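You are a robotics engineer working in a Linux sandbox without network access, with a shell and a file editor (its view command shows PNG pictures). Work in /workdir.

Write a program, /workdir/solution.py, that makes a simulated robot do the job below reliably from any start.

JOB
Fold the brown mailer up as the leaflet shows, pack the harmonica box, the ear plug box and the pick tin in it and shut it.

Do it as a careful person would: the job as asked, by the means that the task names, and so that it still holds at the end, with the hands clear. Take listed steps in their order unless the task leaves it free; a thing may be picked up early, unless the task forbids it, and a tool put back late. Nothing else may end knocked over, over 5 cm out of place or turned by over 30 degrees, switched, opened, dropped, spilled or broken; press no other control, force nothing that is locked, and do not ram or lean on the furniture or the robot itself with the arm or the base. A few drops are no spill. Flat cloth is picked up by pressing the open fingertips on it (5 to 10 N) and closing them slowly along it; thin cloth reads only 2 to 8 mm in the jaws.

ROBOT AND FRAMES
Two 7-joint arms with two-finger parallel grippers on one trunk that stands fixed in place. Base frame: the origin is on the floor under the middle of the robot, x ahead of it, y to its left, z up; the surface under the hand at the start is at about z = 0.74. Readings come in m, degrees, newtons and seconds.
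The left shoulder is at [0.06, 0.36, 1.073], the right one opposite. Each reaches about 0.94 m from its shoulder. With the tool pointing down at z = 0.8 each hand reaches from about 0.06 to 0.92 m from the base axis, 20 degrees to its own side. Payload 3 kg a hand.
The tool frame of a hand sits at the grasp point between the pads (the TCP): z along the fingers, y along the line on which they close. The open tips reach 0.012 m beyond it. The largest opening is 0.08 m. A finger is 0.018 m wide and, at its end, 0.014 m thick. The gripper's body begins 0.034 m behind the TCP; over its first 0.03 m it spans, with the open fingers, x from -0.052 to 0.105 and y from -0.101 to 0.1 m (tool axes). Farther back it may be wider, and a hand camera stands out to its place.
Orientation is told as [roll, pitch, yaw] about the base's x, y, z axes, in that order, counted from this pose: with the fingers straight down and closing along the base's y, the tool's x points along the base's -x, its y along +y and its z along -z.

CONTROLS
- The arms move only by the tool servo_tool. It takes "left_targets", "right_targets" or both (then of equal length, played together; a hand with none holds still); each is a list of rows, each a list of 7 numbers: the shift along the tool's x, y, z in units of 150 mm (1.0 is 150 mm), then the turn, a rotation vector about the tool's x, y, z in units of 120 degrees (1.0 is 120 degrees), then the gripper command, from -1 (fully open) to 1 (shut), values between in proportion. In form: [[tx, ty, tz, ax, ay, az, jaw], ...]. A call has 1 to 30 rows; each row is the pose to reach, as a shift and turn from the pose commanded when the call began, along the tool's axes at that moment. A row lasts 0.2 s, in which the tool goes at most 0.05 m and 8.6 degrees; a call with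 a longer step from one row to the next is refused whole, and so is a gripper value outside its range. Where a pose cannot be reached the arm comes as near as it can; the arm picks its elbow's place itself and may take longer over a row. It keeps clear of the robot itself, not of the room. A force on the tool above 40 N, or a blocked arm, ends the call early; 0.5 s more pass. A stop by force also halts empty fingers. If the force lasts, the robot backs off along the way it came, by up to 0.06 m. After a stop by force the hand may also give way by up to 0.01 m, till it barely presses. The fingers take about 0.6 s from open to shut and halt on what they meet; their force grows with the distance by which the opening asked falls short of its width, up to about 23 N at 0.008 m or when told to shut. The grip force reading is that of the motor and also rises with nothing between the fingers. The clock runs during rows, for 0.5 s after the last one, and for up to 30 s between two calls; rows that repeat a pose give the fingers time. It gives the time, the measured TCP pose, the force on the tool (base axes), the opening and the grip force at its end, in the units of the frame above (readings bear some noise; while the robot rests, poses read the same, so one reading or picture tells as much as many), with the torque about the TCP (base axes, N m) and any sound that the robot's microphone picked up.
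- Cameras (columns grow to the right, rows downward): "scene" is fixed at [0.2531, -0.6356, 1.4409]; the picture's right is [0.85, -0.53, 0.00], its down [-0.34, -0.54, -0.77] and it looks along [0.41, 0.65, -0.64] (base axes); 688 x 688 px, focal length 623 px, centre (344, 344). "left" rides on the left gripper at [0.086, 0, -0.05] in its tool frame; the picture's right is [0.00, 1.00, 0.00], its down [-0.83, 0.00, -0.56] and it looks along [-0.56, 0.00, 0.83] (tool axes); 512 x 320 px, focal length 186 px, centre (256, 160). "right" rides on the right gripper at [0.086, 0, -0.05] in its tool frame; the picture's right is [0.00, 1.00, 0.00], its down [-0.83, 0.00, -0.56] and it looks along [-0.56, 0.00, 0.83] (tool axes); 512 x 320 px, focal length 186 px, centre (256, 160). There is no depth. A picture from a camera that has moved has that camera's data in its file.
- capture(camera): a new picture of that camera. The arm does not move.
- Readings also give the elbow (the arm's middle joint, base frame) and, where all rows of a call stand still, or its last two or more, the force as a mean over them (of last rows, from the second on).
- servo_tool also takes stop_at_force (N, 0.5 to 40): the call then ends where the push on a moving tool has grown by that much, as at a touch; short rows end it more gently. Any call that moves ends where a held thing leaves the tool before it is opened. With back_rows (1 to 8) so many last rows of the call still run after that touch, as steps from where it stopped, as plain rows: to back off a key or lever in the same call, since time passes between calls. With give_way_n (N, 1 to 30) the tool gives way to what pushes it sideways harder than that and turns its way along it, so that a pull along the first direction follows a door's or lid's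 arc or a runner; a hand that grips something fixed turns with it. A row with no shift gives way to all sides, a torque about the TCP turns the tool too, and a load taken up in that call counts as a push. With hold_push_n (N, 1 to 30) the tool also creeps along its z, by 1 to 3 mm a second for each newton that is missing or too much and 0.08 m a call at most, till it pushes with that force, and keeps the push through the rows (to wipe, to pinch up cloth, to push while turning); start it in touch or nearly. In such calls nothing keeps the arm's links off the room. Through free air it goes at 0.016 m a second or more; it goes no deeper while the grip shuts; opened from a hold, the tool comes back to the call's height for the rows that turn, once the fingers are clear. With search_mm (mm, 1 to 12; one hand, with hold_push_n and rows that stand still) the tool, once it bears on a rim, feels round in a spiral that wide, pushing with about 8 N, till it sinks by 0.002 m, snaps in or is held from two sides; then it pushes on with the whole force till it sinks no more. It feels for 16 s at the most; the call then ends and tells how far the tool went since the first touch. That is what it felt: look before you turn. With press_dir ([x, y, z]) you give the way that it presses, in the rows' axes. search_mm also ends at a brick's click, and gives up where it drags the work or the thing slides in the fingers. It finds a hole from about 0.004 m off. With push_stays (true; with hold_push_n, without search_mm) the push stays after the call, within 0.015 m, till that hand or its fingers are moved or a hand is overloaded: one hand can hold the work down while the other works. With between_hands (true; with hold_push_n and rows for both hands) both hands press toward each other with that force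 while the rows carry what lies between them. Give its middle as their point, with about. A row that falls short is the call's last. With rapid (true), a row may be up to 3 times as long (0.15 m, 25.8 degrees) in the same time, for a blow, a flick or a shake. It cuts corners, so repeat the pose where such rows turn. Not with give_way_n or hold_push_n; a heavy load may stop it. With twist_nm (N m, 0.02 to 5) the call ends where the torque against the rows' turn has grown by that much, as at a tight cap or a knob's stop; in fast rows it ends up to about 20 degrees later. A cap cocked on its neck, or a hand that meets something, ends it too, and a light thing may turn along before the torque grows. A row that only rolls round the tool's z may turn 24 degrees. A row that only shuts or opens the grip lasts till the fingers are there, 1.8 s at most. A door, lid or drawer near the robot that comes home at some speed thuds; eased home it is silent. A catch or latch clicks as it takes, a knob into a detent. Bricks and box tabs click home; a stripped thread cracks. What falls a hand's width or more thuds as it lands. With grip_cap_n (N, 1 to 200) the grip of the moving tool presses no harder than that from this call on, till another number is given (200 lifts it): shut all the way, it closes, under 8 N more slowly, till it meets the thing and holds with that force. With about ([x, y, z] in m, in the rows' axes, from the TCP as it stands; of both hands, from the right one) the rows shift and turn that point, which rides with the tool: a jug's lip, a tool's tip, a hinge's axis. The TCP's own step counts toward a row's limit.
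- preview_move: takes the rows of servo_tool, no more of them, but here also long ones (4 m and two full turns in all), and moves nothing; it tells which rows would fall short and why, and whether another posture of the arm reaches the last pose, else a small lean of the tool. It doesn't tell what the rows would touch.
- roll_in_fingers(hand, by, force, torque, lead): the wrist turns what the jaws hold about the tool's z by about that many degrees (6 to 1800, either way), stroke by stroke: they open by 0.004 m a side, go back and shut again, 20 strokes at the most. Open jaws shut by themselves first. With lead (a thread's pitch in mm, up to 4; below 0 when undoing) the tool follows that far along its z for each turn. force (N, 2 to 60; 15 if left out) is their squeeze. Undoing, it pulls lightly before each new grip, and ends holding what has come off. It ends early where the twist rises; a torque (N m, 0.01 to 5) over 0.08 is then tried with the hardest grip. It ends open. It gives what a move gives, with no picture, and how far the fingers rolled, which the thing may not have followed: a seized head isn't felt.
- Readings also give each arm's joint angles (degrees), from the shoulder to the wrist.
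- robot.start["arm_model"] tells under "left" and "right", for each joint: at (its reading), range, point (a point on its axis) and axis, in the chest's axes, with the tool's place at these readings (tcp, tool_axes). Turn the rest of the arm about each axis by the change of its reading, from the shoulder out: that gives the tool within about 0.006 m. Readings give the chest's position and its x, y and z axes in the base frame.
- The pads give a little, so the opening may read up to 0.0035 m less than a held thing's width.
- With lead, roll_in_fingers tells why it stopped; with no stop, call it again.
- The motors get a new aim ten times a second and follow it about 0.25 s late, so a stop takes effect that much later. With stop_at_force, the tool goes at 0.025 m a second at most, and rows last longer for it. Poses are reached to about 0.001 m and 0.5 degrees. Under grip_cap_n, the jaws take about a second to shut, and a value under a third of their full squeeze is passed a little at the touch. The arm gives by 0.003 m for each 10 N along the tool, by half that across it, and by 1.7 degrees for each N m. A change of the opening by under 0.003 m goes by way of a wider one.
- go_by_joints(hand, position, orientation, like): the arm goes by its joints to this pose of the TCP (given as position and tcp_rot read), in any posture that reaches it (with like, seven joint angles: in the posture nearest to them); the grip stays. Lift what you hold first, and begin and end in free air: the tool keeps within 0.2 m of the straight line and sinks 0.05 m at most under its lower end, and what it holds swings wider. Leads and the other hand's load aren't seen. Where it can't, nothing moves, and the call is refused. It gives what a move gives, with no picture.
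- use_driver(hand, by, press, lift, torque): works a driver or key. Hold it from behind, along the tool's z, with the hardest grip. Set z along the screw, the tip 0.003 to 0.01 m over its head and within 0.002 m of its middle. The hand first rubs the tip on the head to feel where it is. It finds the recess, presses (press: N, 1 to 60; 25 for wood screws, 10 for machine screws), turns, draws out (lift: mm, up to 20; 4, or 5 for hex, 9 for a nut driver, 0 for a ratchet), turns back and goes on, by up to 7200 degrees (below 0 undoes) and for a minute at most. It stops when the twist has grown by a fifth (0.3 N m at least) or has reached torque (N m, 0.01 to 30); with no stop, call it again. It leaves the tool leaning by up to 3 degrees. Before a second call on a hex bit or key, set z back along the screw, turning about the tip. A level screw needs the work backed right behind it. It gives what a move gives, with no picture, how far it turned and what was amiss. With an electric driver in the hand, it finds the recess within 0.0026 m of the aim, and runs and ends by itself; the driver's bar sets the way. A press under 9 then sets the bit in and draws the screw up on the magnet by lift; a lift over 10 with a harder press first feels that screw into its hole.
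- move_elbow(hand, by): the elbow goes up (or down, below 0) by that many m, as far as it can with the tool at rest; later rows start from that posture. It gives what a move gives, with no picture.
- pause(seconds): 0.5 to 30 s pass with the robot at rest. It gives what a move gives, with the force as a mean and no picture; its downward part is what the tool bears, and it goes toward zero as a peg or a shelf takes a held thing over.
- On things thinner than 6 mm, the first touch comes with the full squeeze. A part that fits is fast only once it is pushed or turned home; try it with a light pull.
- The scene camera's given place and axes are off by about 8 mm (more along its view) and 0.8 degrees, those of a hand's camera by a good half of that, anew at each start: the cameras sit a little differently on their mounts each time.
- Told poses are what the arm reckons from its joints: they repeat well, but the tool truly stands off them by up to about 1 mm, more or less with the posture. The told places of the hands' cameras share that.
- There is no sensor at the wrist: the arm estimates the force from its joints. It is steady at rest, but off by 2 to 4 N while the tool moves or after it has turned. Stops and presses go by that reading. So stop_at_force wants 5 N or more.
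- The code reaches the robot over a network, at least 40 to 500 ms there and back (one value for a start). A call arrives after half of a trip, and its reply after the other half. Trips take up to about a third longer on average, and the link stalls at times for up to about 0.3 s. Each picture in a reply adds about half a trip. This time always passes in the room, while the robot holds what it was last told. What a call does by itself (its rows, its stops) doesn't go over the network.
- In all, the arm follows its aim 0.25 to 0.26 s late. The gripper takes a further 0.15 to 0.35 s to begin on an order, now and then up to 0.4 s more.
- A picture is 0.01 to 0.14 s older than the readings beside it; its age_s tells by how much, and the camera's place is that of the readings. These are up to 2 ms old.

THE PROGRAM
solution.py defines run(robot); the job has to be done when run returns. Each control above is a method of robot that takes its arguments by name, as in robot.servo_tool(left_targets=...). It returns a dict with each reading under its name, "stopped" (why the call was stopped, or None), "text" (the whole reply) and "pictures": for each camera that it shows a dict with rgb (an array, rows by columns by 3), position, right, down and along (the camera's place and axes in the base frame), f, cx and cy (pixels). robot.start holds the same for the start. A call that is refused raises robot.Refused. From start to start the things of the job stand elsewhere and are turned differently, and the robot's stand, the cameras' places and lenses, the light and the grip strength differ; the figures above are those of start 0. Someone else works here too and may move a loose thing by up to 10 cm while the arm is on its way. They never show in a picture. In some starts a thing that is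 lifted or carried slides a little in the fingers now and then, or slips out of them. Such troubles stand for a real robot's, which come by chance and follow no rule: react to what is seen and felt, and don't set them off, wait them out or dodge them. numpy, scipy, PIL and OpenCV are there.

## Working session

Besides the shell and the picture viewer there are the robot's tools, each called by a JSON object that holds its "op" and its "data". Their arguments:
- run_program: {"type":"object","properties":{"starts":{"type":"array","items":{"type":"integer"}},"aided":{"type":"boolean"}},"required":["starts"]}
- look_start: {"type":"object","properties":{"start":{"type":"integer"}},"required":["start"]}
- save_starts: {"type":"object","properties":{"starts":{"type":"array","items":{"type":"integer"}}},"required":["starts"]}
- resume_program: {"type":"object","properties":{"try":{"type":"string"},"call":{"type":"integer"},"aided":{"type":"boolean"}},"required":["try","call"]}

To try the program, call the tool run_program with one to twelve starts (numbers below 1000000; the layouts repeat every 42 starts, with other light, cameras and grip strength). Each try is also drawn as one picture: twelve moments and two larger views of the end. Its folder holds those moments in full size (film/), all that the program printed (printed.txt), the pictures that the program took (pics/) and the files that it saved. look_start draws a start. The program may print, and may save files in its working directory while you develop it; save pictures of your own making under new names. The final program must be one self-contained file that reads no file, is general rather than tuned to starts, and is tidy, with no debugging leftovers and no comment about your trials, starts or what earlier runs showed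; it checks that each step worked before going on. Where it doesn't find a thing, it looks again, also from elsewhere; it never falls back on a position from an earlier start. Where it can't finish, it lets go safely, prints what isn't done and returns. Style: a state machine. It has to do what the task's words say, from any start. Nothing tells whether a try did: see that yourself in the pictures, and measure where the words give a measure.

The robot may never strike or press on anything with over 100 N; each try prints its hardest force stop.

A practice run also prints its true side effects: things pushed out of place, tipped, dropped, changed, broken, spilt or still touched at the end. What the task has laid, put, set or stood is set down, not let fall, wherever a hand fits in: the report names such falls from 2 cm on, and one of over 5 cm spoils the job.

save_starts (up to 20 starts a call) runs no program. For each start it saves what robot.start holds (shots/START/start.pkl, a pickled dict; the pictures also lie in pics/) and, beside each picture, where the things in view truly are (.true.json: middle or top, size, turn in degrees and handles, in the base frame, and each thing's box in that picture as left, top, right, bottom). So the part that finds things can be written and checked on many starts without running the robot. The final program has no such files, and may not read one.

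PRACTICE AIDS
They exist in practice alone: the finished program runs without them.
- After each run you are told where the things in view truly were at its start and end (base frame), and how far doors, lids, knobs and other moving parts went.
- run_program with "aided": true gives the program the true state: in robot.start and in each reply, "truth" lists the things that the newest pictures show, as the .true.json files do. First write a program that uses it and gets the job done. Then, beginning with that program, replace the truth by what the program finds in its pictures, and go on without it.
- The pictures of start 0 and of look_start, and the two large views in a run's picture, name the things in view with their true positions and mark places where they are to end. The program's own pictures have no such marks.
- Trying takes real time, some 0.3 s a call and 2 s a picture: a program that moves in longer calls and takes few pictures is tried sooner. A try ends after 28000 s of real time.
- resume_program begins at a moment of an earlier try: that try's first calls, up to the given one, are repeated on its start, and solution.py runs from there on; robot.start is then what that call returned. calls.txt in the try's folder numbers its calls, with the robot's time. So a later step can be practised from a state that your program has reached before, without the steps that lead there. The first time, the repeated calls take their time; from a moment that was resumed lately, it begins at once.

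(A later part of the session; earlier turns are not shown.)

```bash
cd /workdir; cat src/h_job.py
```

```text
# ---------------------------------------------------------------- the job

# Grips on the front wall: hand, Y, lean and height above the crease.  Each leaves the other hand
# the room that it needs.
SLIDING_HOLD, CROSSED_HOLD = ('right', -64, 22, 48), ('right', 64, 22, 48)
EAR_HOLDS = {RIGHT: ('left', 64, 22, 48), LEFT: ('right', -57, 32, 54)}
WALL_HOLDS = {LEFT: EAR_HOLDS[LEFT], RIGHT: ('left', 50, 35, 55)}
WING_HOLDS = {RIGHT: WALL_HOLDS[RIGHT], LEFT: ('right', -28, 3, 52)}
# Places in the box: X, Y, yaw and the height of what the thing lies on.
BERTHS = {'ear plug box': (4, 21, 0, 3), 'pick tin': (4, -28, 0, 3),
          'harmonica box': (-6, 0, -90, 21)}
FRONT_EDGE = 73.1       # from the front crease
LID_CREASE = np.array([48, 74.6])       # X and height
TUCKING_LID = 42        # the lid's angle at which the flap still clears the front wall
EAR_FOLDED = 74         # a side wall jams on an ear that stands out farther
FULL_GRIP = 200
UP = (0, 0, 1)


class Handwork:
    """Ways of holding the mailer that several steps share."""

    def __init__(self, robot):
        self.arms = Arms(robot)
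        self.eyes = Eyes(self.arms)
        self.go = self.arms.go
        self.grip = None            # the hand on the front wall
        self.presser = None         # the hand that holds the blank down
        self.work_place = None      # the mailer's pose for folding

    def shifted(self, hand, shift, **pace):
        return Way(self.arms.aim[hand].place + self.eyes.frame.turn @ shift, **pace)

    def park(self, side, axes=None):
        axes = from_side(side, 15) if axes is None else axes
        self.go(hand_on(side), self.eyes.frame.way((-30 + 40 * side, 240 * side, 190), axes, 80),
                free=True)

    def rest_right_arm(self, posture):
        self.go('right', Way(self.arms.aim['right'].place.clip((0, -999, TABLE + 100), None)),
                Way(RIGHT_REST.place))
        self.arms.set_posture('right', RIGHT_REST, posture)

    def press(self, hand, x, y, axes, gap, depth):
        """Hold the blank down; the arm's own give sets the force."""
        def tips(z, **pace):
            return self.eyes.frame.touch((x, y, 3 + z), UP, axes, gap, **pace)

        self.go(hand, tips(110), tips(8, step=25), free=True)
        down = tips(-depth, step=1.5)
        self.presser = hand
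        self.go(hand, tips(1.5, step=3), down._replace(place=down.place - (depth / 4, 0, 0)))
        if self.arms.lag(hand)[2] < 1.5:
            raise Trouble('the hand does not bear on the blank')

    def stop_pressing(self, height=120):
        hand, self.presser = self.presser, None
        if hand:
            self.go(hand, self.shifted(hand, (0, 0, 10), step=5),
                    self.shifted(hand, (0, 0, height), step=30), free=True)

    def has_card(self, hand):
        return 1.2 < self.arms.width(hand) < 7

    def holds_front(self, hold):
        """Whether that grip is on, and the wall has not slid in it."""
        if not self.grip or self.grip.hold != hold or not self.has_card(self.grip.hand):
            return False
        spot = (-49, self.grip.y, 0)
        return np.linalg.norm(self.grip.frame.to_base(spot) - self.eyes.frame.to_base(spot)) < 7

    def hold_front(self, hold, upright=True):
        """Take the front wall; only then does the other hand let go of the mailer."""
        if self.holds_front(hold):
            return
        hand = hold[0]
        if self.grip and self.grip.hand == hand:
            self.release_front()
        elif upright:
            self.park(np.sign(hold[1]))
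        for _ in range(3):
            angle = self.eyes.measure('front', self.eyes.state['front'], 40, [hand])
            grip = FrontGrip(hold, self.eyes.frame, 87 if upright else np.clip(angle, 62, 87))
            astride = grip.way(angle, 50, upright=True, step=15)
            above = Way(astride.place - 60 * astride.axes[:, 2], astride.axes, 50)
            self.go(hand, above, astride, free=True)
            self.go(hand, grip.way(angle, 22, upright=True, rows=2),
                    grip.way(gap=12, step=6, rows=3), grip.way(gap=0, rows=2))
            if self.has_card(hand):
                self.release_front()
                self.stop_pressing()
                self.grip, self.eyes.state['front'] = grip, grip.angle
                return
            self.go(hand, Way(gap=50, rows=3), above._replace(step=15), free=True)
        raise Trouble('the front wall cannot be taken hold of')

    def release_front(self):
        grip, self.grip = self.grip, None
        if grip:
            self.go(grip.hand, Way(gap=50, rows=3), grip.way(out=60, step=15), free=True)

    def bear_down(self, angle=87):
        """Set the held front wall at that angle, and press the floor on the table with it."""
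        grip = self.grip
        self.go(grip.hand, *[grip.way(a, lift=-5, step=6) for a in span(grip.angle, angle, 6)])
        grip.angle = self.eyes.state['front'] = angle

    def steady(self, hold):
        """Hold the mailer down by its front wall, back at its work place if it has strayed."""
        if self.grip:
            self.bear_down()
        self.hold_front(hold)
        if (abs(self.eyes.frame.pose - self.work_place) > (24, 24, 5)).any():
            self.park(-np.sign(self.grip.y))
            self.slide(np.linspace(self.grip.frame.pose, self.work_place, 8))
        self.bear_down()

    def slide(self, poses, spare=()):
        """Slide the held mailer through the poses.  Tells whether it arrived."""
        grip, ways = self.grip, []
        for pose in poses:
            grip.frame = Frame(*pose)
            ways.append(grip.way(lift=1, step=14, turn=4))
        self.go(grip.hand, *ways, grip.way())
        self.eyes.state.update(zip(POSE, poses[-1]))
        self.eyes.locate(spare=spare)
        return (abs(self.eyes.frame.pose - poses[-1]) < (12, 12, 4)).all()

    def withdraw(self, hand):
        place, axes, gap = self.arms.aim[hand][:3]
        back = place - 50 * axes[:, 2]
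        self.go(hand, Way(gap=min(max(gap, self.arms.width(hand) + 10), 80), rows=3),
                Way(back, step=10), Way(np.r_[back[:2], max(back[2], TABLE + 260)], step=25))

    def let_go(self):
        """Take both hands off the work; the one that holds it goes last."""
        holder = self.grip.hand if self.grip else self.presser
        for hand in sorted(HANDS, key=lambda hand: hand == holder):
            with suppress(Trouble):
                if hand == holder:
                    self.release_front()
                self.withdraw(hand)


class Folding(Handwork):
    """The steps that make a box of the blank.  Each tells whether it worked."""

    def __init__(self, robot):
        super().__init__(robot)
        self.survey_eyes = cycle([(430, 220, 1130), (480, 120, 1160), (400, 300, 1160)])
        self.pry_heights = cycle([1.5, 0.7, 2.2, 0.0])

    def survey(self):
        self.stop_pressing()
        self.rest_right_arm(ELBOW_IN)
        lookout = camera_at(next(self.survey_eyes), ry(24) @ DOWN, gap=80)
        self.go('left', lookout)
        self.arms.set_posture('left', lookout, LEFT_ELBOW_UP)
        return self.eyes.survey()

    def pry_side(self):
        """The side of the blank from which the right hand comes at its front edge."""
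        return RIGHT if self.eyes.state['yaw'] < 56 else LEFT

    def at_front_edge(self, out, z, y, lean=14, **pace):
        """The low corner of the shut fingers' outer face, that far out from the front crease."""
        axes = from_side(np.sign(y), lean)
        corner = (8.7, 12.8 * np.sign(axes[0, 1]), 12)
        return self.eyes.frame.way((-49 - out, y, z), axes, 0, corner, **pace)

    def on_front_wall(self, angle, radius, dz, y, lean=14, **pace):
        out, z = radius * unit(angle) + 1.5 * unit(angle - 90)
        return self.at_front_edge(out, z + 1.5 + dz, y, lean, **pace)

    def make_room(self):
        """Push the blank on by its front edge if the leaflet is in the way of the prying hand."""
        frame, leaflet = self.eyes.frame, leaflet_points(self.eyes.table_corner)
        ways = [self.at_front_edge(FRONT_EDGE + 9, 0, y * self.pry_side()) for y in (17, 50, 80)]
        push = next((push for push in range(0, 120, 10) if all(
            hand_clearance(way, leaflet - push * frame.turn[:, 0]) > 12 for way in ways)), 120)
        if not push:
            return True

        def tips(x, z, **pace):
            return frame.way((x - 57.7 - FRONT_EDGE, 5, z), rz(180) @ DOWN, 80, **pace)

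        self.go('left', Way(self.arms.aim['left'].place + (-60, 150, 80)))
        self.go('right', tips(60, 130), tips(-8, 40), tips(-8, 8, step=15), free=True)
        self.go('right', tips(-6, 1.5, step=1.5), tips(push + 15, 1.5, step=6),
                tips(push + 5, 10, step=6), tips(push + 5, 130), free=True)
        return 'survey'

    def pry_front(self):
        """Hold the floor down, press a fingertip against the front edge and lift it by friction."""
        side, frame = self.pry_side(), self.eyes.frame
        y, z, radius = 17 * side, next(self.pry_heights), FRONT_EDGE - 4
        if not self.presser:
            self.go('right', frame.way((-150, 150 * side, 130), from_side(side, 14), 0))
            self.press('left', 26, -48 * side, rz(-25 * side) @ ry(22) @ rz(-179) @ DOWN, 50, 8)
        self.go('right', self.at_front_edge(FRONT_EDGE + 9, 35, 60 * side), free=True)
        if not self.eyes.glance({}) or np.linalg.norm(self.eyes.frame.pose - frame.pose) > 12:
            return 'survey'
        self.go('right', self.at_front_edge(FRONT_EDGE + 9, 30, y),
                self.at_front_edge(FRONT_EDGE + 9, 6, y, step=15), free=True)
        self.go('right', self.at_front_edge(FRONT_EDGE + 7, 3.5, y, step=3),
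                self.at_front_edge(FRONT_EDGE + 3, z, y, step=1),
                self.at_front_edge(radius, z, y, step=1))
        y += self.arms.lag('right') @ frame.turn[:, 1]
        self.go('right', *[self.on_front_wall(a, radius - a / 25, z, y) for a in span(0, 36, 2.5)])
        self.go('right', self.on_front_wall(36, FRONT_EDGE + 8, z, y, step=5),
                self.at_front_edge(FRONT_EDGE + 9, 25, y, step=10),
                self.at_front_edge(FRONT_EDGE + 9, 20, 80 * side), free=True)
        return self.eyes.measure('front', 9, 0, ['right']) > 5

    def fold_front(self):
        """Push the front wall up and past upright, and wait there till the crease has set."""
        y, radius = 80 * self.pry_side(), FRONT_EDGE - 3
        rest = max(self.eyes.state['front'], 12)
        low = 3 + radius * (sind(rest) - sind(12))
        self.go('right', self.at_front_edge(FRONT_EDGE + 9, low + 17, y),
                self.at_front_edge(FRONT_EDGE + 7, low, y, step=6),
                self.at_front_edge(radius * cosd(rest) - 0.5, low, y, step=2),
                *[self.at_front_edge(radius * cosd(a), 3 + radius * (sind(a) - sind(12)), y)
                  for a in span(rest, max(rest, 45), 4)])
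        self.go('right', self.on_front_wall(55, FRONT_EDGE, -14, y, 18, step=5),
                self.on_front_wall(70, FRONT_EDGE, -16, y, 22, step=6),
                *[self.on_front_wall(a, 56, 0, y, 22, step=7) for a in span(90, 120, 8)])
        self.arms.wait(4)
        self.go('right', *[self.on_front_wall(a, 58, 0, y, 22, step=10) for a in span(120, 90, 12)],
                self.at_front_edge(70, 60, y, 22, step=10),
                self.at_front_edge(70, 100, y, 22, step=20), free=True)
        angle = self.eyes.measure('front', 67, 0, ['right'])
        return 'pry up the front wall' if angle < 5 else angle > 55

    def turn_to_robot(self):
        """A blank that lies crosswise is turned round far enough for the usual grip."""
        if self.pry_side() == RIGHT:
            return True
        room = Room(self.eyes.table_corner, self.eyes.things)
        self.hold_front(CROSSED_HOLD, upright=False)
        self.stand_by(room.work_place + (20, 70, 0))
        self.slide(room.path(self.grip.frame.pose, room.work_place + (15, -10, 45), self.grip.y))
        self.release_front()
        self.rest_right_arm(ELBOW_IN)
        self.go('right', self.at_front_edge(70, 110, -80, 22), free=True)
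        return self.pry_side() == RIGHT

    def stand_by(self, place):
        way = Frame(*place).way((30, 230, 210), rz(-120) @ DOWN)
        self.go('left', way)
        self.arms.set_posture('left', way, LEFT_ELBOW_UP)

    def slide_to_work_place(self):
        room = Room(self.eyes.table_corner, self.eyes.things)
        self.work_place = room.work_place
        self.hold_front(SLIDING_HOLD, upright=False)
        self.stand_by(room.work_place)
        return self.slide(room.path(self.grip.frame.pose, room.work_place, self.grip.y), ['left'])

    def crease_back(self):
        """Hold the back wall down and rock the floor up, so that the lid then stands off."""
        self.hold_front(SLIDING_HOLD, upright=False)

        def rock(start, end, step):
            self.go('right', *[self.grip.way(self.grip.angle - 0.48 * a, rock=a,
                                             step=step if a > 3 else 3) for a in span(start, end, 6)])

        self.press('left', 98, 62, ry(20) @ rx(-18) @ rz(-160) @ DOWN, 0, 6)
        rock(0, 66, 8)
        self.arms.wait(5)
        rock(66, 38, 10)
        self.stop_pressing(90)
        self.go('left', self.shifted('left', (-40, 200, 60)), free=True)
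        rock(38, 0, 10)
        return self.eyes.measure('back', 27, 0, ['left']) > 18

    def under_lid(self, angle, axes, y=55, off=22, radius=183, **pace):
        """The shut fingers across the outside of the lid, with the back wall at that angle."""
        x, z = radius * unit(angle) + off * unit(angle - 90)
        return self.eyes.frame.way((49 + x, y, 1.5 + z), axes, 0, **pace)

    def raise_back(self):
        """Reach under the lid and swing it over with the back wall."""
        axes, angle = rz(8) @ from_side(LEFT, 55, 1), self.eyes.state['back']
        self.go('left', self.eyes.frame.way((150, 220, 150), axes, 0),
                self.under_lid(angle, axes, 130, 20, 195),
                self.under_lid(angle, axes, 85, 34, 195, step=15),
                self.under_lid(angle, axes, 55, 34, 195, step=10),
                self.under_lid(angle + 3, axes, radius=195, step=10),
                self.under_lid(max(angle + 3, 45), axes, radius=195, step=15), free=True)
        if not self.presser:
            self.release_front()
            self.press('right', -6, -222, from_side(RIGHT, 10), 58, 11)
            self.eyes.glance({'back': 40, 'tilt': 2}, POOR_FIT)
            self.eyes.state['tilt'] = 0.0
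        self.go('left', *[self.under_lid(a, axes, radius=np.interp(a, (30, 90), (195, 183)), step=20)
                          for a in span(48, 142, 8)])
        self.arms.wait(3)
        self.go('left', *[self.under_lid(a, axes, step=30) for a in span(142, 66, 10)],
                self.under_lid(66, axes, 200), free=True)
        return self.eyes.measure('back', 73, 20, ['left']) > 55

    def set_back(self):
        """Press the back wall right down, so that it springs back only as far as upright."""
        frame, axes = self.eyes.frame, rz(-172) @ DOWN

        def push(angle, lean, step):
            x, z = 58 * unit(angle) + 1.5 * unit(angle - 90)
            return frame.way((49 + x, 20, 1.5 + z), ry(lean) @ axes, 0, (-8.7, 0, 12), step=step)

        self.go('left', frame.way((170, 240, 190), rz(-40) @ DOWN),
                frame.way((190, 200, 150), ry(10) @ axes), frame.way((180, 20, 62), ry(15) @ axes),
                free=True)
        self.go('left', push(90, 20, 20), push(110, 20, 10), push(135, 5, 8),
                *[push(a, 0, 3) for a in span(140, 158, 6)])
        self.arms.wait(7)
        self.go('left', push(135, 0, 8), push(110, 15, 12), push(90, 20, 12),
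                frame.way((150, 20, 80), ry(15) @ axes, step=15),
                frame.way((160, 240, 190), rz(-120) @ DOWN))
        self.park(LEFT)
        self.eyes.state.update({'front': 63, 'left back ear': -19, 'right back ear': -19})
        return self.eyes.measure('back', 90, 60, ['left']) > 84

    def fold_front_ear(self, side):
        hand, axes = hand_on(side), from_side(side, 20)
        self.steady(EAR_HOLDS[side])
        self.eyes.locate(spare=[hand])

        def sweep(angle, radius=33, z=42, step=8):
            y, x = radius * unit(angle)
            return self.eyes.frame.way((x - 49, side * (84.8 + y), z), axes, 0, step=step)

        self.go(hand, sweep(-55, 45, 110, 40), sweep(-55, 45, step=20), free=True)
        self.go(hand, *[sweep(a) for a in span(-30, 120, 13)])
        self.arms.wait(6)
        self.go(hand, sweep(100), sweep(70), sweep(40), sweep(30, 40, 110, 20), free=True)
        self.eyes.state['back'] = 71
        return self.eyes.measure(hand + ' front ear', 87, 0, [hand]) > EAR_FOLDED

    def fold_back_ear(self, side):
        hand, axes, frame = hand_on(side), from_side(side, 75, 1), self.eyes.frame

        def pad(x, y, gap, z=43, **pace):
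            point = (0, np.sign(axes[0, 1]) * gap / 2, 12)
            return frame.way((x, side * y, z), axes, gap, point, **pace)

        def sweep(angle, step):
            y, x = np.interp(angle, (0, 90, 150), (37, 33, 27)) * unit(angle)
            x += np.interp(angle, (85, 110), (0, 13.5))
            return pad(49 - x, 84.8 + y, np.interp(angle, (0, 65), (64, 0)), step=step)

        self.go(hand, frame.way((-40, side * 220, 190), from_side(side, 15)),
                frame.way((-30, side * 220, 190), from_side(side, 15, 1)), pad(30, 190, 80, 103),
                pad(91, 150, 80, 52, step=25), pad(91, 112, 80, 52, step=10), free=True)
        self.go(hand, pad(60, 118, 70, 50, step=8), *[sweep(a, 8) for a in span(0, 155, 10.5)])
        self.arms.wait(5)
        self.go(hand, *[sweep(a, 10) for a in span(155, 95, 15)], pad(0, 125, 0, step=12),
                pad(-10, 200, 0, 103), free=True)
        self.eyes.state['back'] = 78
        if self.eyes.measure(hand + ' back ear', 84, -20, [hand]) < EAR_FOLDED:
            return False
        return self.eyes.angle_of(hand + ' front ear', 55) > EAR_FOLDED or f'fold the {hand} front ear'

    def straighten_back(self):
        """The side walls only roll home over the ears of an upright back wall."""
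        axes = from_side(LEFT, 60, 1)
        self.go('left', self.under_lid(68, axes, 200, 35), self.under_lid(68, axes, off=35, step=25),
                free=True)
        self.go('left', *[self.under_lid(a, axes, step=12) for a in span(68, 93, 8)])
        self.go('left', self.under_lid(88, axes, step=3), self.under_lid(80, axes, step=15),
                self.under_lid(80, axes, 200))
        self.park(LEFT, DOWN)
        return self.eyes.measure('back', 90, 70, ['left']) > 85

    def beside_wall(self, side, y, z, gap=0, **pace):
        """The outer face of the inner finger, leaning in at a side wall."""
        point = (0, -side * (gap / 2 + 13.5 if gap else 12.8), 12)
        return self.eyes.frame.way((-8, side * y, z), rx(-side * 28) @ DOWN, gap, point, **pace)

    def astride_wall(self, side, z, gap, lean=0, **pace):
        """The fingers astride a side wall, with the outer pad against it."""
        point = (0, side * max(gap, 9) / 2, 12)
        return self.eyes.frame.way((-8, side * 89.7, z), rx(-side * lean) @ DOWN, gap, point, **pace)

    def raise_side_wall(self, side):
        """Roll the floor to lift the strip's end, reach under it and stand it up."""
        hand, grip, pivot = hand_on(side), self.grip, -135 if side == LEFT else 90
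        self.go(hand, self.beside_wall(side, 262, 150), self.beside_wall(side, 262, 35, step=25),
                free=True)
        self.go(grip.hand, grip.way(), grip.rolled(16 * side, pivot, turn=3))
        self.go(hand, self.beside_wall(side, 218, 34, step=10))
        self.go(grip.hand, grip.way(turn=3), grip.way(lift=-5, step=2))
        arc = ((28, 0), (36, 0), (45, 10), (55, 20), (65, 34), (75, 34), (86, 34))
        self.go(hand, *[self.beside_wall(side, 79.2 + 151 * cosd(a), 151 * sind(a) - 18, gap, step=10)
                        for a, gap in arc])
        self.bear_down(90)
        self.eyes.state.update({'back': 85, hand + ' top': 9, hand + ' inner': 6,
                                hand + ' front ear': 89, hand + ' back ear': 89})
        return self.eyes.measure(hand + ' outer', 84, 0) > 60

    def roll_side_wall(self, side):
        """Roll the strip over the ears, squeeze it double and press its tab into the slot."""
        hand, clicks = hand_on(side), self.arms.clicks
        self.steady(WALL_HOLDS[side])
        self.park(side, DOWN)
        if not self.raise_side_wall(side):
            return False
        roll = [(88.2, 74.6) + 33 * unit(90 + a) + 1.5 * unit(a) for a in span(0, 100, 14)]
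        self.go(hand, self.beside_wall(side, 94, 108, 34, step=8),
                *[self.beside_wall(side, y, z, 34, step=4) for y, z in roll])
        astride = partial(self.astride_wall, side)
        down = ((55, 34, 22), (50, 32, 14), (44, 30, 6), (38, 28, 0), (38, 20, 0))
        self.go(hand, *[astride(*stage, step=3, turn=4, rows=3) for stage in down])
        self.go(hand, *[astride(z, gap, rows=4) for z, gap in ((41, 15), (44, 12), (47, 9), (50, 6))],
                Way(gap=0, rows=2))
        self.press_tab_home(side, clicks)
        self.go(hand, astride(33, 0, step=3), Way(gap=30, rows=3), astride(110, 30, step=20),
                free=True)
        self.arms.limit_grip(hand, FULL_GRIP)
        if self.arms.clicks == clicks:
            raise Trouble(f'the tab of the {hand} wall has not clicked home')
        self.eyes.state.update({hand + ' outer': 90, hand + ' top': 88, hand + ' inner': 92,
                                hand + ' front ear': 89, hand + ' back ear': 89})
        return True

    def press_tab_home(self, side, clicks):
        """The palm presses on the doubled wall, pinched so lightly that its halves can slide."""
        hand, astride = hand_on(side), partial(self.astride_wall, side)
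        for force in (10, 6, 14, 10):
            self.arms.limit_grip(hand, force)
            self.go(hand, Way(gap=0), astride(35, 0, step=3))
            for z in (28, 25, 22.5):
                self.go(hand, astride(z, 0, step=1.5))
                if self.arms.clicks > clicks:
                    return
            self.go(hand, astride(36, 0, step=3), Way(gap=14, rows=3))

    def fold_wing(self, side):
        """Sweep the wing in, and pinch it nearly flat on the lid till the crease has set."""
        hand, axes = hand_on(side), from_side(side, 80)
        self.steady(WING_HOLDS[side])
        self.eyes.locate(spare=[hand])
        frame = self.eyes.frame

        def pad(x, y, **pace):
            gap = np.clip(2 * (78 - x), 0, 80)
            return frame.way((x + gap / 2, side * y, 127), axes, gap, **pace)

        def sweep(angle):
            y, x = np.interp(angle, (0, 90, 150), (50, 46, 38)) * unit(angle)
            hinge = np.interp(angle, (80, 130), (48, 56)) + np.interp(angle, (80, 100), (13.5, 0))
            return pad(hinge - x, 77.2 + y, step=12)

        self.go(hand, frame.way((20, side * 200, 170), from_side(side, 40), 0), pad(20, 158),
                pad(78, 158, step=25), pad(78, 127, step=15), free=True)
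        self.go(hand, *[sweep(a) for a in span(0, 125, 11)])
        self.go(hand, *[frame.way((46, side * y, 127), axes, gap, rows=2)
                        for y, gap in ((52, 60), (46, 40), (43, 28), (43, 17))])
        self.arms.wait(8)
        self.go(hand, Way(gap=80, rows=2), frame.way((15, side * 43, 127), axes, step=12),
                frame.way((15, side * 150, 127), axes, step=25), free=True)
        return self.eyes.measure(hand + ' wing', 93, 0, [hand]) > 82

    def open_lid(self):
        """Take the lid back by its flap, out of the way; this creases the flap too."""
        frame = self.eyes.frame

        def flap(lid, radius=49, gap=None, **pace):
            x, z = (49, 1.5 + radius) + 73.1 * unit(86) + 94.5 * unit(90 + lid)
            return frame.way((x, 36, z), from_side(LEFT, 24), gap, **pace)

        self.go('left', frame.way((0, 240, 260), from_side(LEFT, 15, 0)),
                frame.way((50, 160, 290), from_side(LEFT, 22), 70), flap(0, 100), flap(0, step=20),
                free=True)
        self.go('left', flap(0, gap=0, rows=2))
        self.go('left', *[flap(a, step=15) for a in span(0, -120, 8)])
        self.arms.wait(6)
        self.go('left', *[flap(a, step=15) for a in span(-120, -80, 9)])
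        self.go('left', flap(-80, gap=50, rows=2), flap(-80, 130, step=20),
                frame.way((140, 250, 220), from_side(LEFT, 22)), free=True)
        self.eyes.state.update(flap=76, back=86)
        return self.eyes.measure('lid', -70, -90, ['left']) < -45
```

```bash
cd /workdir; cat src/i_pack.py; cat dev/dbg.py | head -120
```

```text
class Packing(Folding):
    """The steps that fill and shut the box."""

    def __init__(self, robot):
        super().__init__(robot)
        self.grasp = None           # where the thing in the right hand was taken

    def turn_box(self):
        """Turn the box's front to the right hand and its lid to the left one."""
        self.hold_front(WING_HOLDS[LEFT])
        x = max(480, self.eyes.table_corner[0] + 110)
        farthest = RIGHT_SHOULDER[1] + np.sqrt(RIGHT_REACH ** 2 - (x + 28 - RIGHT_SHOULDER[0]) ** 2)
        y = min(max([200] + [pose[1] + 170 for pose in self.eyes.things.values()]), farthest)
        if not self.slide(np.linspace(self.grip.frame.pose, (x, y, 85), 25), ['left']):
            return False
        self.release_front()
        self.rest_right_arm(ELBOW_UP)
        return True

    def obstacles(self, name):
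        others = {other: pose for other, pose in self.eyes.things.items() if other != name}
        return np.vstack([leaflet_points(self.eyes.table_corner), thing_points(others),
                          BLANK.edges(self.eyes.state)[0]])

    def pick_up(self, name):
        """Take the thing, looking at it on the way down.  Gives the grasp, or None."""
        pose, width = self.eyes.find(name), THINGS[name].size[1]
        grasp, square = choose_grasp(name, pose, self.obstacles(name))

        def above(height, **pace):
            return grasp._replace(place=grasp.place + (0, 0, height), **pace)

        self.go('right', above(130))
        for height, pace in ((70, 30), (20, 15)):
            view, = self.eyes.look(right=above(height, step=pace))
            seen = find_thing(view, self.eyes.state, name)
            if seen is None or np.linalg.norm(seen[:2] - pose[:2]) > 12:
                self.go('right', above(130), free=True)
                return None
        grasp = grasp._replace(place=np.r_[seen[:2], grasp.place[2]])
        self.go('right', above(14, step=6), above(0, step=4), Way(gap=0, rows=2))
        held = self.arms.width('right')
        if held < width - 6 or square and held > width + 3:
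            self.go('right', Way(gap=grasp.gap, rows=2), above(130, step=25), free=True)
            return None
        self.grasp = grasp
        self.go('right', above(10, gap=0, step=5))
        return grasp, square

    def set_down_in_the_open(self, name, grasp):
        """Move a thing that could not be taken squarely to where it can."""
        skew = wrap(self.eyes.things[name][2] - lean_and_yaw('right', grasp.axes)[2], 45, 180)
        spots = [Way(np.r_[self.eyes.table_corner[0] + x, self.eyes.state['y'] - y, grasp.place[2]],
                     rz(wrap(-skew, 45, 180)) @ DOWN, 80)
                 for x in (90, 150, 210) for y in (150, 190, 230)]
        obstacles = self.obstacles(name)
        place, axes = max(spots, key=lambda spot: np.linalg.norm((obstacles - spot.place)[:, :2],
                                                                 axis=1).min())[:2]
        self.go('right', Way(grasp.place + (0, 0, 32), step=15), Way(place + (0, 0, 32), axes, step=25),
                Way(place + (0, 0, 8), step=12), Way(place, step=3), Way(gap=80, rows=2),
                Way(place + (0, 0, 130)), free=True)
        self.eyes.things[name] = np.r_[place[:2], 0]

    def lay_in_box(self, name):
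        """Carry the held thing over the box, see how it sits in the fingers, and set it down."""
        x, y, yaw, base = BERTHS[name]
        _, width, height = THINGS[name].size
        axes = rz(yaw) @ DOWN
        self.go('right', Way(np.r_[self.arms.aim['right'].place[:2], TABLE + 125]),
                self.eyes.frame.way((x, y, 115), axes, step=30), free=True)
        if abs(self.arms.width('right') - width) > 6:
            return
        self.eyes.locate(spare=['left'])
        frame, (tcp, tool) = self.eyes.frame, self.arms.pose('right')
        seen = find_thing(self.eyes.views[1], self.eyes.state, name, tcp[2] - TABLE - 2 - height)
        if seen is not None:
            x, y = (x, y) - np.clip((seen[:2] - tcp[:2]) @ tool[:2, 0], -15, 15) * axes[:2, 0]
        lowest = max(base + height - 9, 42 if yaw else 32)      # the hand's body clears the walls
        self.go('right', frame.way((x, y, 95), axes, step=15), frame.way((x, y, lowest), axes, step=8))
        self.go('right', Way(gap=width + 7, rows=3), frame.way((x, y, 60), axes, step=10),
                frame.way((x, y, 110), axes))

    def lies_in_box(self, name):
        frame = self.eyes.frame
        view, = self.eyes.look(right=frame.way((15, -15, 150), rz(BERTHS[name][2]) @ DOWN, 80))
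        pose = find_thing(view, self.eyes.state, name, BERTHS[name][3])
        return pose is not None and (abs((pose[:2] - frame.pose[:2]) @ frame.turn[:2, :2]) < (40, 70)).all()

    def pack(self, name):
        taken = self.pick_up(name)
        if not taken:
            return False
        grasp, square = taken
        if square:
            self.lay_in_box(name)
        else:
            self.set_down_in_the_open(name, grasp)
        self.grasp = None
        return square and self.lies_in_box(name)

    def let_go(self):
        """A thing still in the hand goes back to where it was taken."""
        if self.grasp and self.arms.aim['right'].gap == 0 and self.arms.width('right') > 10:
            place, axes = self.grasp[:2]
            with suppress(Trouble):
                self.go('right', Way(np.r_[self.arms.aim['right'].place[:2], TABLE + 125], step=15),
                        Way(np.r_[place[:2], TABLE + 125], axes), Way(place + (0, 0, 10), step=15),
                        Way(place, step=3))
        super().let_go()

    def on_lid(self, lid, lean=65, radius=76, off=0, **pace):
        """The left fingertips on the outside of the lid."""
        x, z = LID_CREASE + radius * unit(90 + lid) + (1.5 + off) * unit(lid)
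        return self.eyes.frame.touch((x, 15, z), (cosd(lid), 0, sind(lid)), ry(lean) @ DOWN, 60,
                                     **pace)

    def from_front(self, x, z, slope=0, y=-15, **pace):
        """The right fingertips, nearly level, on a face that looks to the front."""
        return self.eyes.frame.touch((x, y, z), (-cosd(slope), 0, sind(slope)),
                                     ry(-80) @ rz(180) @ DOWN, 60, **pace)

    def on_flap(self, lid, slope, radius, **pace):
        x, z = (LID_CREASE + 94.5 * unit(90 + lid) + radius * unit(270 - slope)
                + 1.5 * unit(180 - slope))
        return self.from_front(x, z, slope, **pace)

    def bring_lid_over(self):
        """The left hand brings the lid over till its wings are in; the right one steadies the box."""
        frame, front, on_lid = self.eyes.frame, self.from_front, self.on_lid
        self.rest_right_arm(ELBOW_IN)
        self.arms.move({'left': [frame.way((200, 0, 220), ry(20) @ DOWN), on_lid(-97, 75, 160)],
                        'right': [frame.way((-150, 0, 170), ry(-20) @ rz(-130) @ DOWN),
                                  front(-100, 110)]}, free=True)
        self.eyes.locate(spare=HANDS)
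        self.arms.move({'left': [on_lid(-97, 75, 86, step=15)], 'right': [front(-41, 92)]}, free=True)
        self.go('right', front(-41, 84, step=4), front(-41, 77.5, step=1.5),
                front(-37, 77.5, step=1.5))
        self.go('left', *[on_lid(a, np.interp(a, (-40, 30), (75, 65)),
                                 np.interp(a, (-70, -30), (86, 76)), step=12)
                          for a in span(-97, TUCKING_LID, 7.6)])
        self.arms.wait(3)
        self.go('right', front(-38, 85, step=3), front(-100, 86, step=20), front(-110, 150), free=True)
        self.eyes.state.update(back=90, flap=70)
        return self.eyes.measure('lid', TUCKING_LID, 0) > TUCKING_LID - 12

    def tuck_flap(self):
        """Bend the flap down, and lower the lid till the flap is behind the front wall."""
        self.go('right', self.on_flap(TUCKING_LID, 88, 50, step=20),
                *[self.on_flap(TUCKING_LID, a, np.interp(a, (9, 75), (34, 50)), step=8)
                  for a in span(75, 9, 12)])
        lids = span(TUCKING_LID, 61, 3)
        self.arms.move({'left': [self.on_lid(a) for a in lids],
                        'right': [self.on_flap(a, 9, np.interp(a, (42, 61), (34, 24))) for a in lids]})
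        self.go('right', self.from_front(-70, 100, step=10), self.from_front(-130, 110), free=True)
        self.eyes.state.update(lid=58, front=83)
        return self.eyes.measure('flap', 103, 60) > 92

    def press_lid_shut(self):
        """Press the lid down, and meanwhile push back the front wall that the flap has spread."""
        front, on_lid = partial(self.from_front, y=-35), self.on_lid
        self.go('left', *[on_lid(a, np.interp(a, (61, 75), (65, 38)), step=6)
                          for a in span(np.clip(self.eyes.state['lid'] - 8, 61, 80), 86, 4)],
                on_lid(90, 38, off=-6, step=1.5))
        self.go('right', front(-75, 62, step=20), front(-62, 62, step=5), front(-48, 62, step=1.5))
        self.arms.wait(6)
        self.go('left', on_lid(90, 38, off=10, step=3), on_lid(90, 20, 0, 100), free=True)
        self.go('right', front(-62, 62, step=3), front(-130, 110, step=25), free=True)
        self.eyes.state.update(lid=88, flap=91, back=90)
        return self.eyes.measure('front', 88, 70, HANDS) > 82 and self.eyes.angle_of('lid', 50) > 82


# ---------------------------------------------------------------- the state machine

def states_of(job):
    """The states in their order: what each does, and how often it may be entered."""
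    states = {'survey': (job.survey, 5),
              'make room at the front edge': (job.make_room, 4),
              'pry up the front wall': (job.pry_front, 6),
              'fold the front wall': (job.fold_front, 4),
              'turn the blank to the robot': (job.turn_to_robot, 3),
              'slide the blank into place': (job.slide_to_work_place, 4),
              'crease the back wall': (job.crease_back, 3),
              'raise the back wall': (job.raise_back, 3),
              'set the back wall': (job.set_back, 3)}
    for side in (RIGHT, LEFT):
        states[f'fold the {hand_on(side)} front ear'] = (partial(job.fold_front_ear, side), 3)
        states[f'fold the {hand_on(side)} back ear'] = (partial(job.fold_back_ear, side), 3)
    states['straighten the back wall'] = (job.straighten_back, 3)
    for side in (LEFT, RIGHT):
        states[f'roll in the {hand_on(side)} wall'] = (partial(job.roll_side_wall, side), 2)
    for side in (RIGHT, LEFT):
        states[f'fold the {hand_on(side)} wing'] = (partial(job.fold_wing, side), 3)
    states['open the lid'] = (job.open_lid, 2)
    states['turn the box'] = (job.turn_box, 3)
    for name in BERTHS:
        states[f'pack the {name}'] = (partial(job.pack, name), 7)
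    states['bring the lid over'] = (job.bring_lid_over, 1)
    states['tuck the flap in'] = (job.tuck_flap, 1)
    states['press the lid shut'] = (job.press_lid_shut, 3)
    return states


def run(robot):
    """A state that worked leads to the next, one that did not to itself or to the one it names."""
    job = Packing(robot)
    states = states_of(job)
    order = list(states) + ['done']
    state, visits = order[0], Counter()
    try:
        while state != 'done':
            step, limit = states[state]
            visits[state] += 1
            if visits[state] > limit:
                raise Trouble(f'it did not work in {limit} tries')
            outcome = step()
            state = outcome if isinstance(outcome, str) else order[order.index(state) + bool(outcome)]
        print('The mailer is folded, packed and shut.')
    except Trouble as trouble:
        print(f'Stopped at "{state}": {trouble}.')
        print('Not done:', ', '.join(order[order.index(state):-1]))
        with suppress(Trouble):
            job.let_go()


# ======== development wrapper: logs only, the program itself never sees the truth
import pickle as _pk, builtins as _b, time as _time, sys as _sys, base64 as _b64
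SHORT={'front':'FW','back':'BW','lid':'LID','flap':'TF'}; _LONG={'front':'front wall','back':'back wall','lid':'lid','flap':'tuck flap'}
for _h in HANDS:
    for _k,_s,_l in (('front ear','FE','front ear'),('back ear','BE','back ear'),('wing','W','lid wing'),('outer','O','outer wall'),('top','T','wall top'),('inner','I','inner wall')):
        SHORT[_h+' '+_k]=_h[0].upper()+_s; _LONG[_h+' '+_k]=_h+' '+_l
RESUME=None; ENTER=lambda i,blob,first:None; SHOT=lambda t:None; UNTIL=99
_lf=_sys.stdout if globals().get('SIM') else open('log.txt','w')
def log(*a): _b.print(*a,file=_lf,flush=True)
def print(*a): log(*a); globals().get('SIM') or _b.print(*a)
class _D: n=0; T={}; seen={}; k=0; i=0; pose=''; cpu=0; ST={}; rec=None if globals().get('SIM') else open('rec.pkl','wb')
def _f(v,d=0): return ' '.join(f'{x:.{d}f}' for x in v)
def _true():
    m=_D.T.get('brown mailer')
    if not m: return None
    s={k:_D.T['brown mailer '+l]['now'] for k,l in _LONG.items() if 'brown mailer '+l in _D.T}
    return dict(s,x=m['centre'][0]*1000,y=m['centre'][1]*1000,yaw=wrap(m['yaw']+90,60),tilt=m['tilt'])
_call=Arms.call
def _dcall(self,control,**k):
    r=_call(self,control,**k); _D.n+=1; _D.T.update({t['name']:t for t in r.get('truth') or []})
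    if _D.rec: _pk.dump((control,k,{a:b for a,b in r.items() if a!='pictures'}),_D.rec); _D.rec.flush()
    if control=='capture': return r
    _D.k+=1; R=self.reading; o=f"  {_D.i}.{_D.k} #{_D.n} t={R['t']:.0f}"
    for h in HANDS:
        F=R[h+'_wrist_force']; o+=f" {h[0].upper() if h+'_targets' in k else h[0]}{self.width(h):.0f}"+(f"[{_f(F)}]" if np.linalg.norm(F)>7 else '')
    t=_true()
    if t:
        ch={n:t[n] for n in SHORT if n in t and abs(t[n]-_D.seen.get(n,0))>2.5}; _D.seen.update(ch); o+=' '+' '.join(f'{SHORT[n]}={v:.0f}' for n,v in ch.items())
        p=_f([t[k] for k in POSE]); o+=' | '+p if p!=_D.pose else ''; _D.pose=p
    ex=[l[:150] for l in r['text'].split('\n') if l.startswith(('stopped','heard')) or 'out of reach' in l]
    con=[c for c in r.get('contacts','').replace(' box','').replace(' plug','').replace(' tin','').split() if not re.fullmatch(r'([A-Z]+|base)~([A-Z]+|base):\d+',c)]
    log(o,*['NOTE '+e.replace('out of reach, approached as far as the arm can','OOR').split('; the comm')[0].split('(the read')[0] for e in ex],*con); SHOT(f'{_D.i}.{_D.k}')
    return r
Arms.call=_dcall
_vis=None if globals().get('SIM') else open('vis.pkl','wb')
def _case(kind,**k):
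    if _vis:
        k['views']=[(v.n,v.hand,v.hands) for v in k['views']]; _pk.dump(dict(k,kind=kind,i=_D.i,n=_D.n,true=_true(),T=dict(_D.T)),_vis); _vis.flush()
_view=Arms.view
def _dview(self,hand): v=_view(self,hand); v.n=_D.n; return v
Arms.view=_dview
_srch=Eyes.search
def _dsrch(self,expected,spreads):
    t0=_time.process_time(); f=_srch(self,expected,spreads)
    t=_true(); _case('search',before=dict(self.state),expected=expected,spreads=spreads,views=self.views,after=dict(f.state),q=f.quality); e=t and [f.state[k]-t[k] for k in POSE[:3]]
    log(f"  loc #{_D.n} q={f.quality:.2f} v{len(self.views)} {_time.process_time()-t0:.1f}s moved {_f([f.state[k]-self.state[k] for k in POSE[:3]])}",*([f"err {_f(e,1)}"] if t else []))
    return f
Eyes.search=_dsrch
_ang=Eyes.angle_of
def _dang(self,panel,least):
    s0=dict(self.state); v=_ang(self,panel,least); t=_true() or {}
    log(f"  meas {SHORT[panel]}={v:.0f} true {t.get(panel,np.nan):.0f}"); _case('angle',panel=panel,least=least,views=self.views,before=s0,after=dict(self.state))
    return v
Eyes.angle_of=_dang
_ft=find_thing
def find_thing(view,state,name,*a):
    p=_ft(view,state,name,*a); t=_D.T.get(name)
    if name in _D.name:
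        log('  thing',name,'None' if p is None else _f(p),*(['true',_f(np.array(t['centre'])*1000),_f([t['yaw'],t.get('tilt',0)])] if t else [])); _case('thing',name=name,args=a,views=[view],after=dict(state),pose=p)
    return p
def _dump(job):
    e=job.eyes; g=job.grip
    return _pk.dumps(dict(i=_D.i,n=_D.n,aim={h:tuple(w) for h,w in job.arms.aim.items()},eyes={k:v for k,v in e.__dict__.items() if k not in('arms','views')},grip=g and (g.hold,g.frame.pose,g.angle),presser=job.presser,work_place=job.work_place))
_so=states_of
def states_of(job):
    S=_so(job); first=0; seen=set()
    if RESUME:
        d=_pk.loads(RESUME); first=d['i']; job.arms.aim={h:Way(*w) for h,w in d['aim'].items()}; job.eyes.__dict__.update(d['eyes']); job.presser=d['presser']; job.work_place=d['work_place']
        g=d['grip']; job.grip=g and FrontGrip(g[0],Frame(*g[1]),g[2])
    def wrapped(i,name,step):
        def f():
            if i<first and not seen: return True
            if i not in seen: _D.k=0
            _D.i,_D.name=i,name; ENTER(i,_dump(job),i not in seen); _D.ST.setdefault(i,_dump(job)); seen.add(i)
            if _D.rec: _pk.dump(_D.ST,open('state.pkl','wb'))
            if i>UNTIL: return 'done'
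            log('--',i,name,f'#{_D.n}'); r=step()
            if i==0: t=_true(); log('  survey',_f(job.eyes.frame.pose,1),t and 'true '+_f([t[k] for k in POSE[:3]],1),'corner',job.eyes.table_corner,{k[0]:_f(v) for k,v in job.eyes.things.items()})
            if isinstance(r,str) or not r: log('  AGAIN',name,r)
            return r
        return f
    return {name:(wrapped(i,name,step),n) for i,(name,(step,n)) in enumerate(S.items())}
_run=run
def run(robot):
    if _D.rec: _pk.dump(('start',{},{a:b for a,b in robot.start.items() if a!='pictures'}),_D.rec)
    _run(robot); t=_true()
    if t: log('END',' '.join(f'{SHORT[n]}={t[n]:.0f}' for n in SHORT if n in t))
```

```bash
cd /workdir; ls dev; wc -l dev/vsim.py dev/vc.py; cat dev/vc.py; ls runs | tail -30
```

```text
base.py
build.sh
dbg.py
e1.py
e10.py
e11.py
e12.py
e13.py
e14.py
e15.py
e16.py
e17.py
e18.py
e19.py
e2.py
e20.py
e21.py
e22.py
e23.py
e3.py
e4.py
e5.py
e6.py
e7.py
e8.py
e9.py
ed.py
f.sh
fitik.py
g.sh
hook.py
j.py
jt.py
k.py
last.sh
lay.py
lg.sh
link5.py
lock.py
ls.py
m.py
m055.py
many.sh
mk.sh
ov.py
pads_unused.txt
pics.py
py
rp.py
sim.py
sumlog.py
sweep.py
sweep2.py
tools.py
vc.py
vsim.py
vt.py
  76 dev/vsim.py
  29 dev/vc.py
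 105 total
# offline vision cases from vis.pkl
import os; os.environ.setdefault('UPTO','i')
from vt import *
from functools import lru_cache
def stream(p):
    out=[]
    with open(p,'rb') as f:
        while True:
            try: out.append(pickle.load(f))
            except EOFError: return out
class Run:
    def __init__(s,name):
        s.name=name; s.dir=glob.glob('/workdir/runs/'+name)[0]; s.R=recs(s.dir); s.cases=stream(s.dir+'/vis.pkl')
        fs=[f for f in sorted(glob.glob(s.dir+'/pics/*.png')) if not os.path.basename(f).startswith('000')]
        s.caps=[i for i,(n,k,r) in enumerate(s.R) if n=='capture']; s.F=dict(zip(s.caps,fs[len(fs)-len(s.caps):])); s._v={}
        s.read=[]; last={}; s.T=[]; T={}
        for n,k,r in s.R: last={**last,**r}; s.read.append(last); T={**T,**{t['name']:t for t in r.get('truth') or []}}; s.T.append(T)
    def view(s,n):
        if n not in s._v: v=View(s.R[n][1]['camera'],loadpic(s.F[n]),hands_of(s.read[n])); v.n=n; s._v[n]=v
        return s._v[n]
    def views(s,c): return [s.view(n) for n,_,_ in c['views']]
    def true(s,ns):
        fresh={}
        for n in ns: fresh.update({t['name']:t for t in s.R[n][2].get('truth') or []})
        st=true_state(s.T[max(ns)],fresh); st['yaw']=wrap(st['yaw'],60)
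        stale=[k for k,l in LONGN.items() if 'brown mailer '+l not in fresh]
        return st,stale
    def locs(s): return [c for c in s.cases if c['kind']=='loc']
RUNS=['056_start45','056_start47','056_start48','056_start51','056_start68','056_start73']
046_start19
047_start29
048_start29
049_start29
050_start29
051_start10
051_start29
052_start29
053_start29
054_start10
054_start29
055_start10
056_start45
056_start47
056_start48
056_start51
056_start68
056_start73
057_start104
057_start106
057_start107
057_start114
057_start115
057_start116
057_start85
057_start87
057_start89
057_start90
057_start93
057_start98
```

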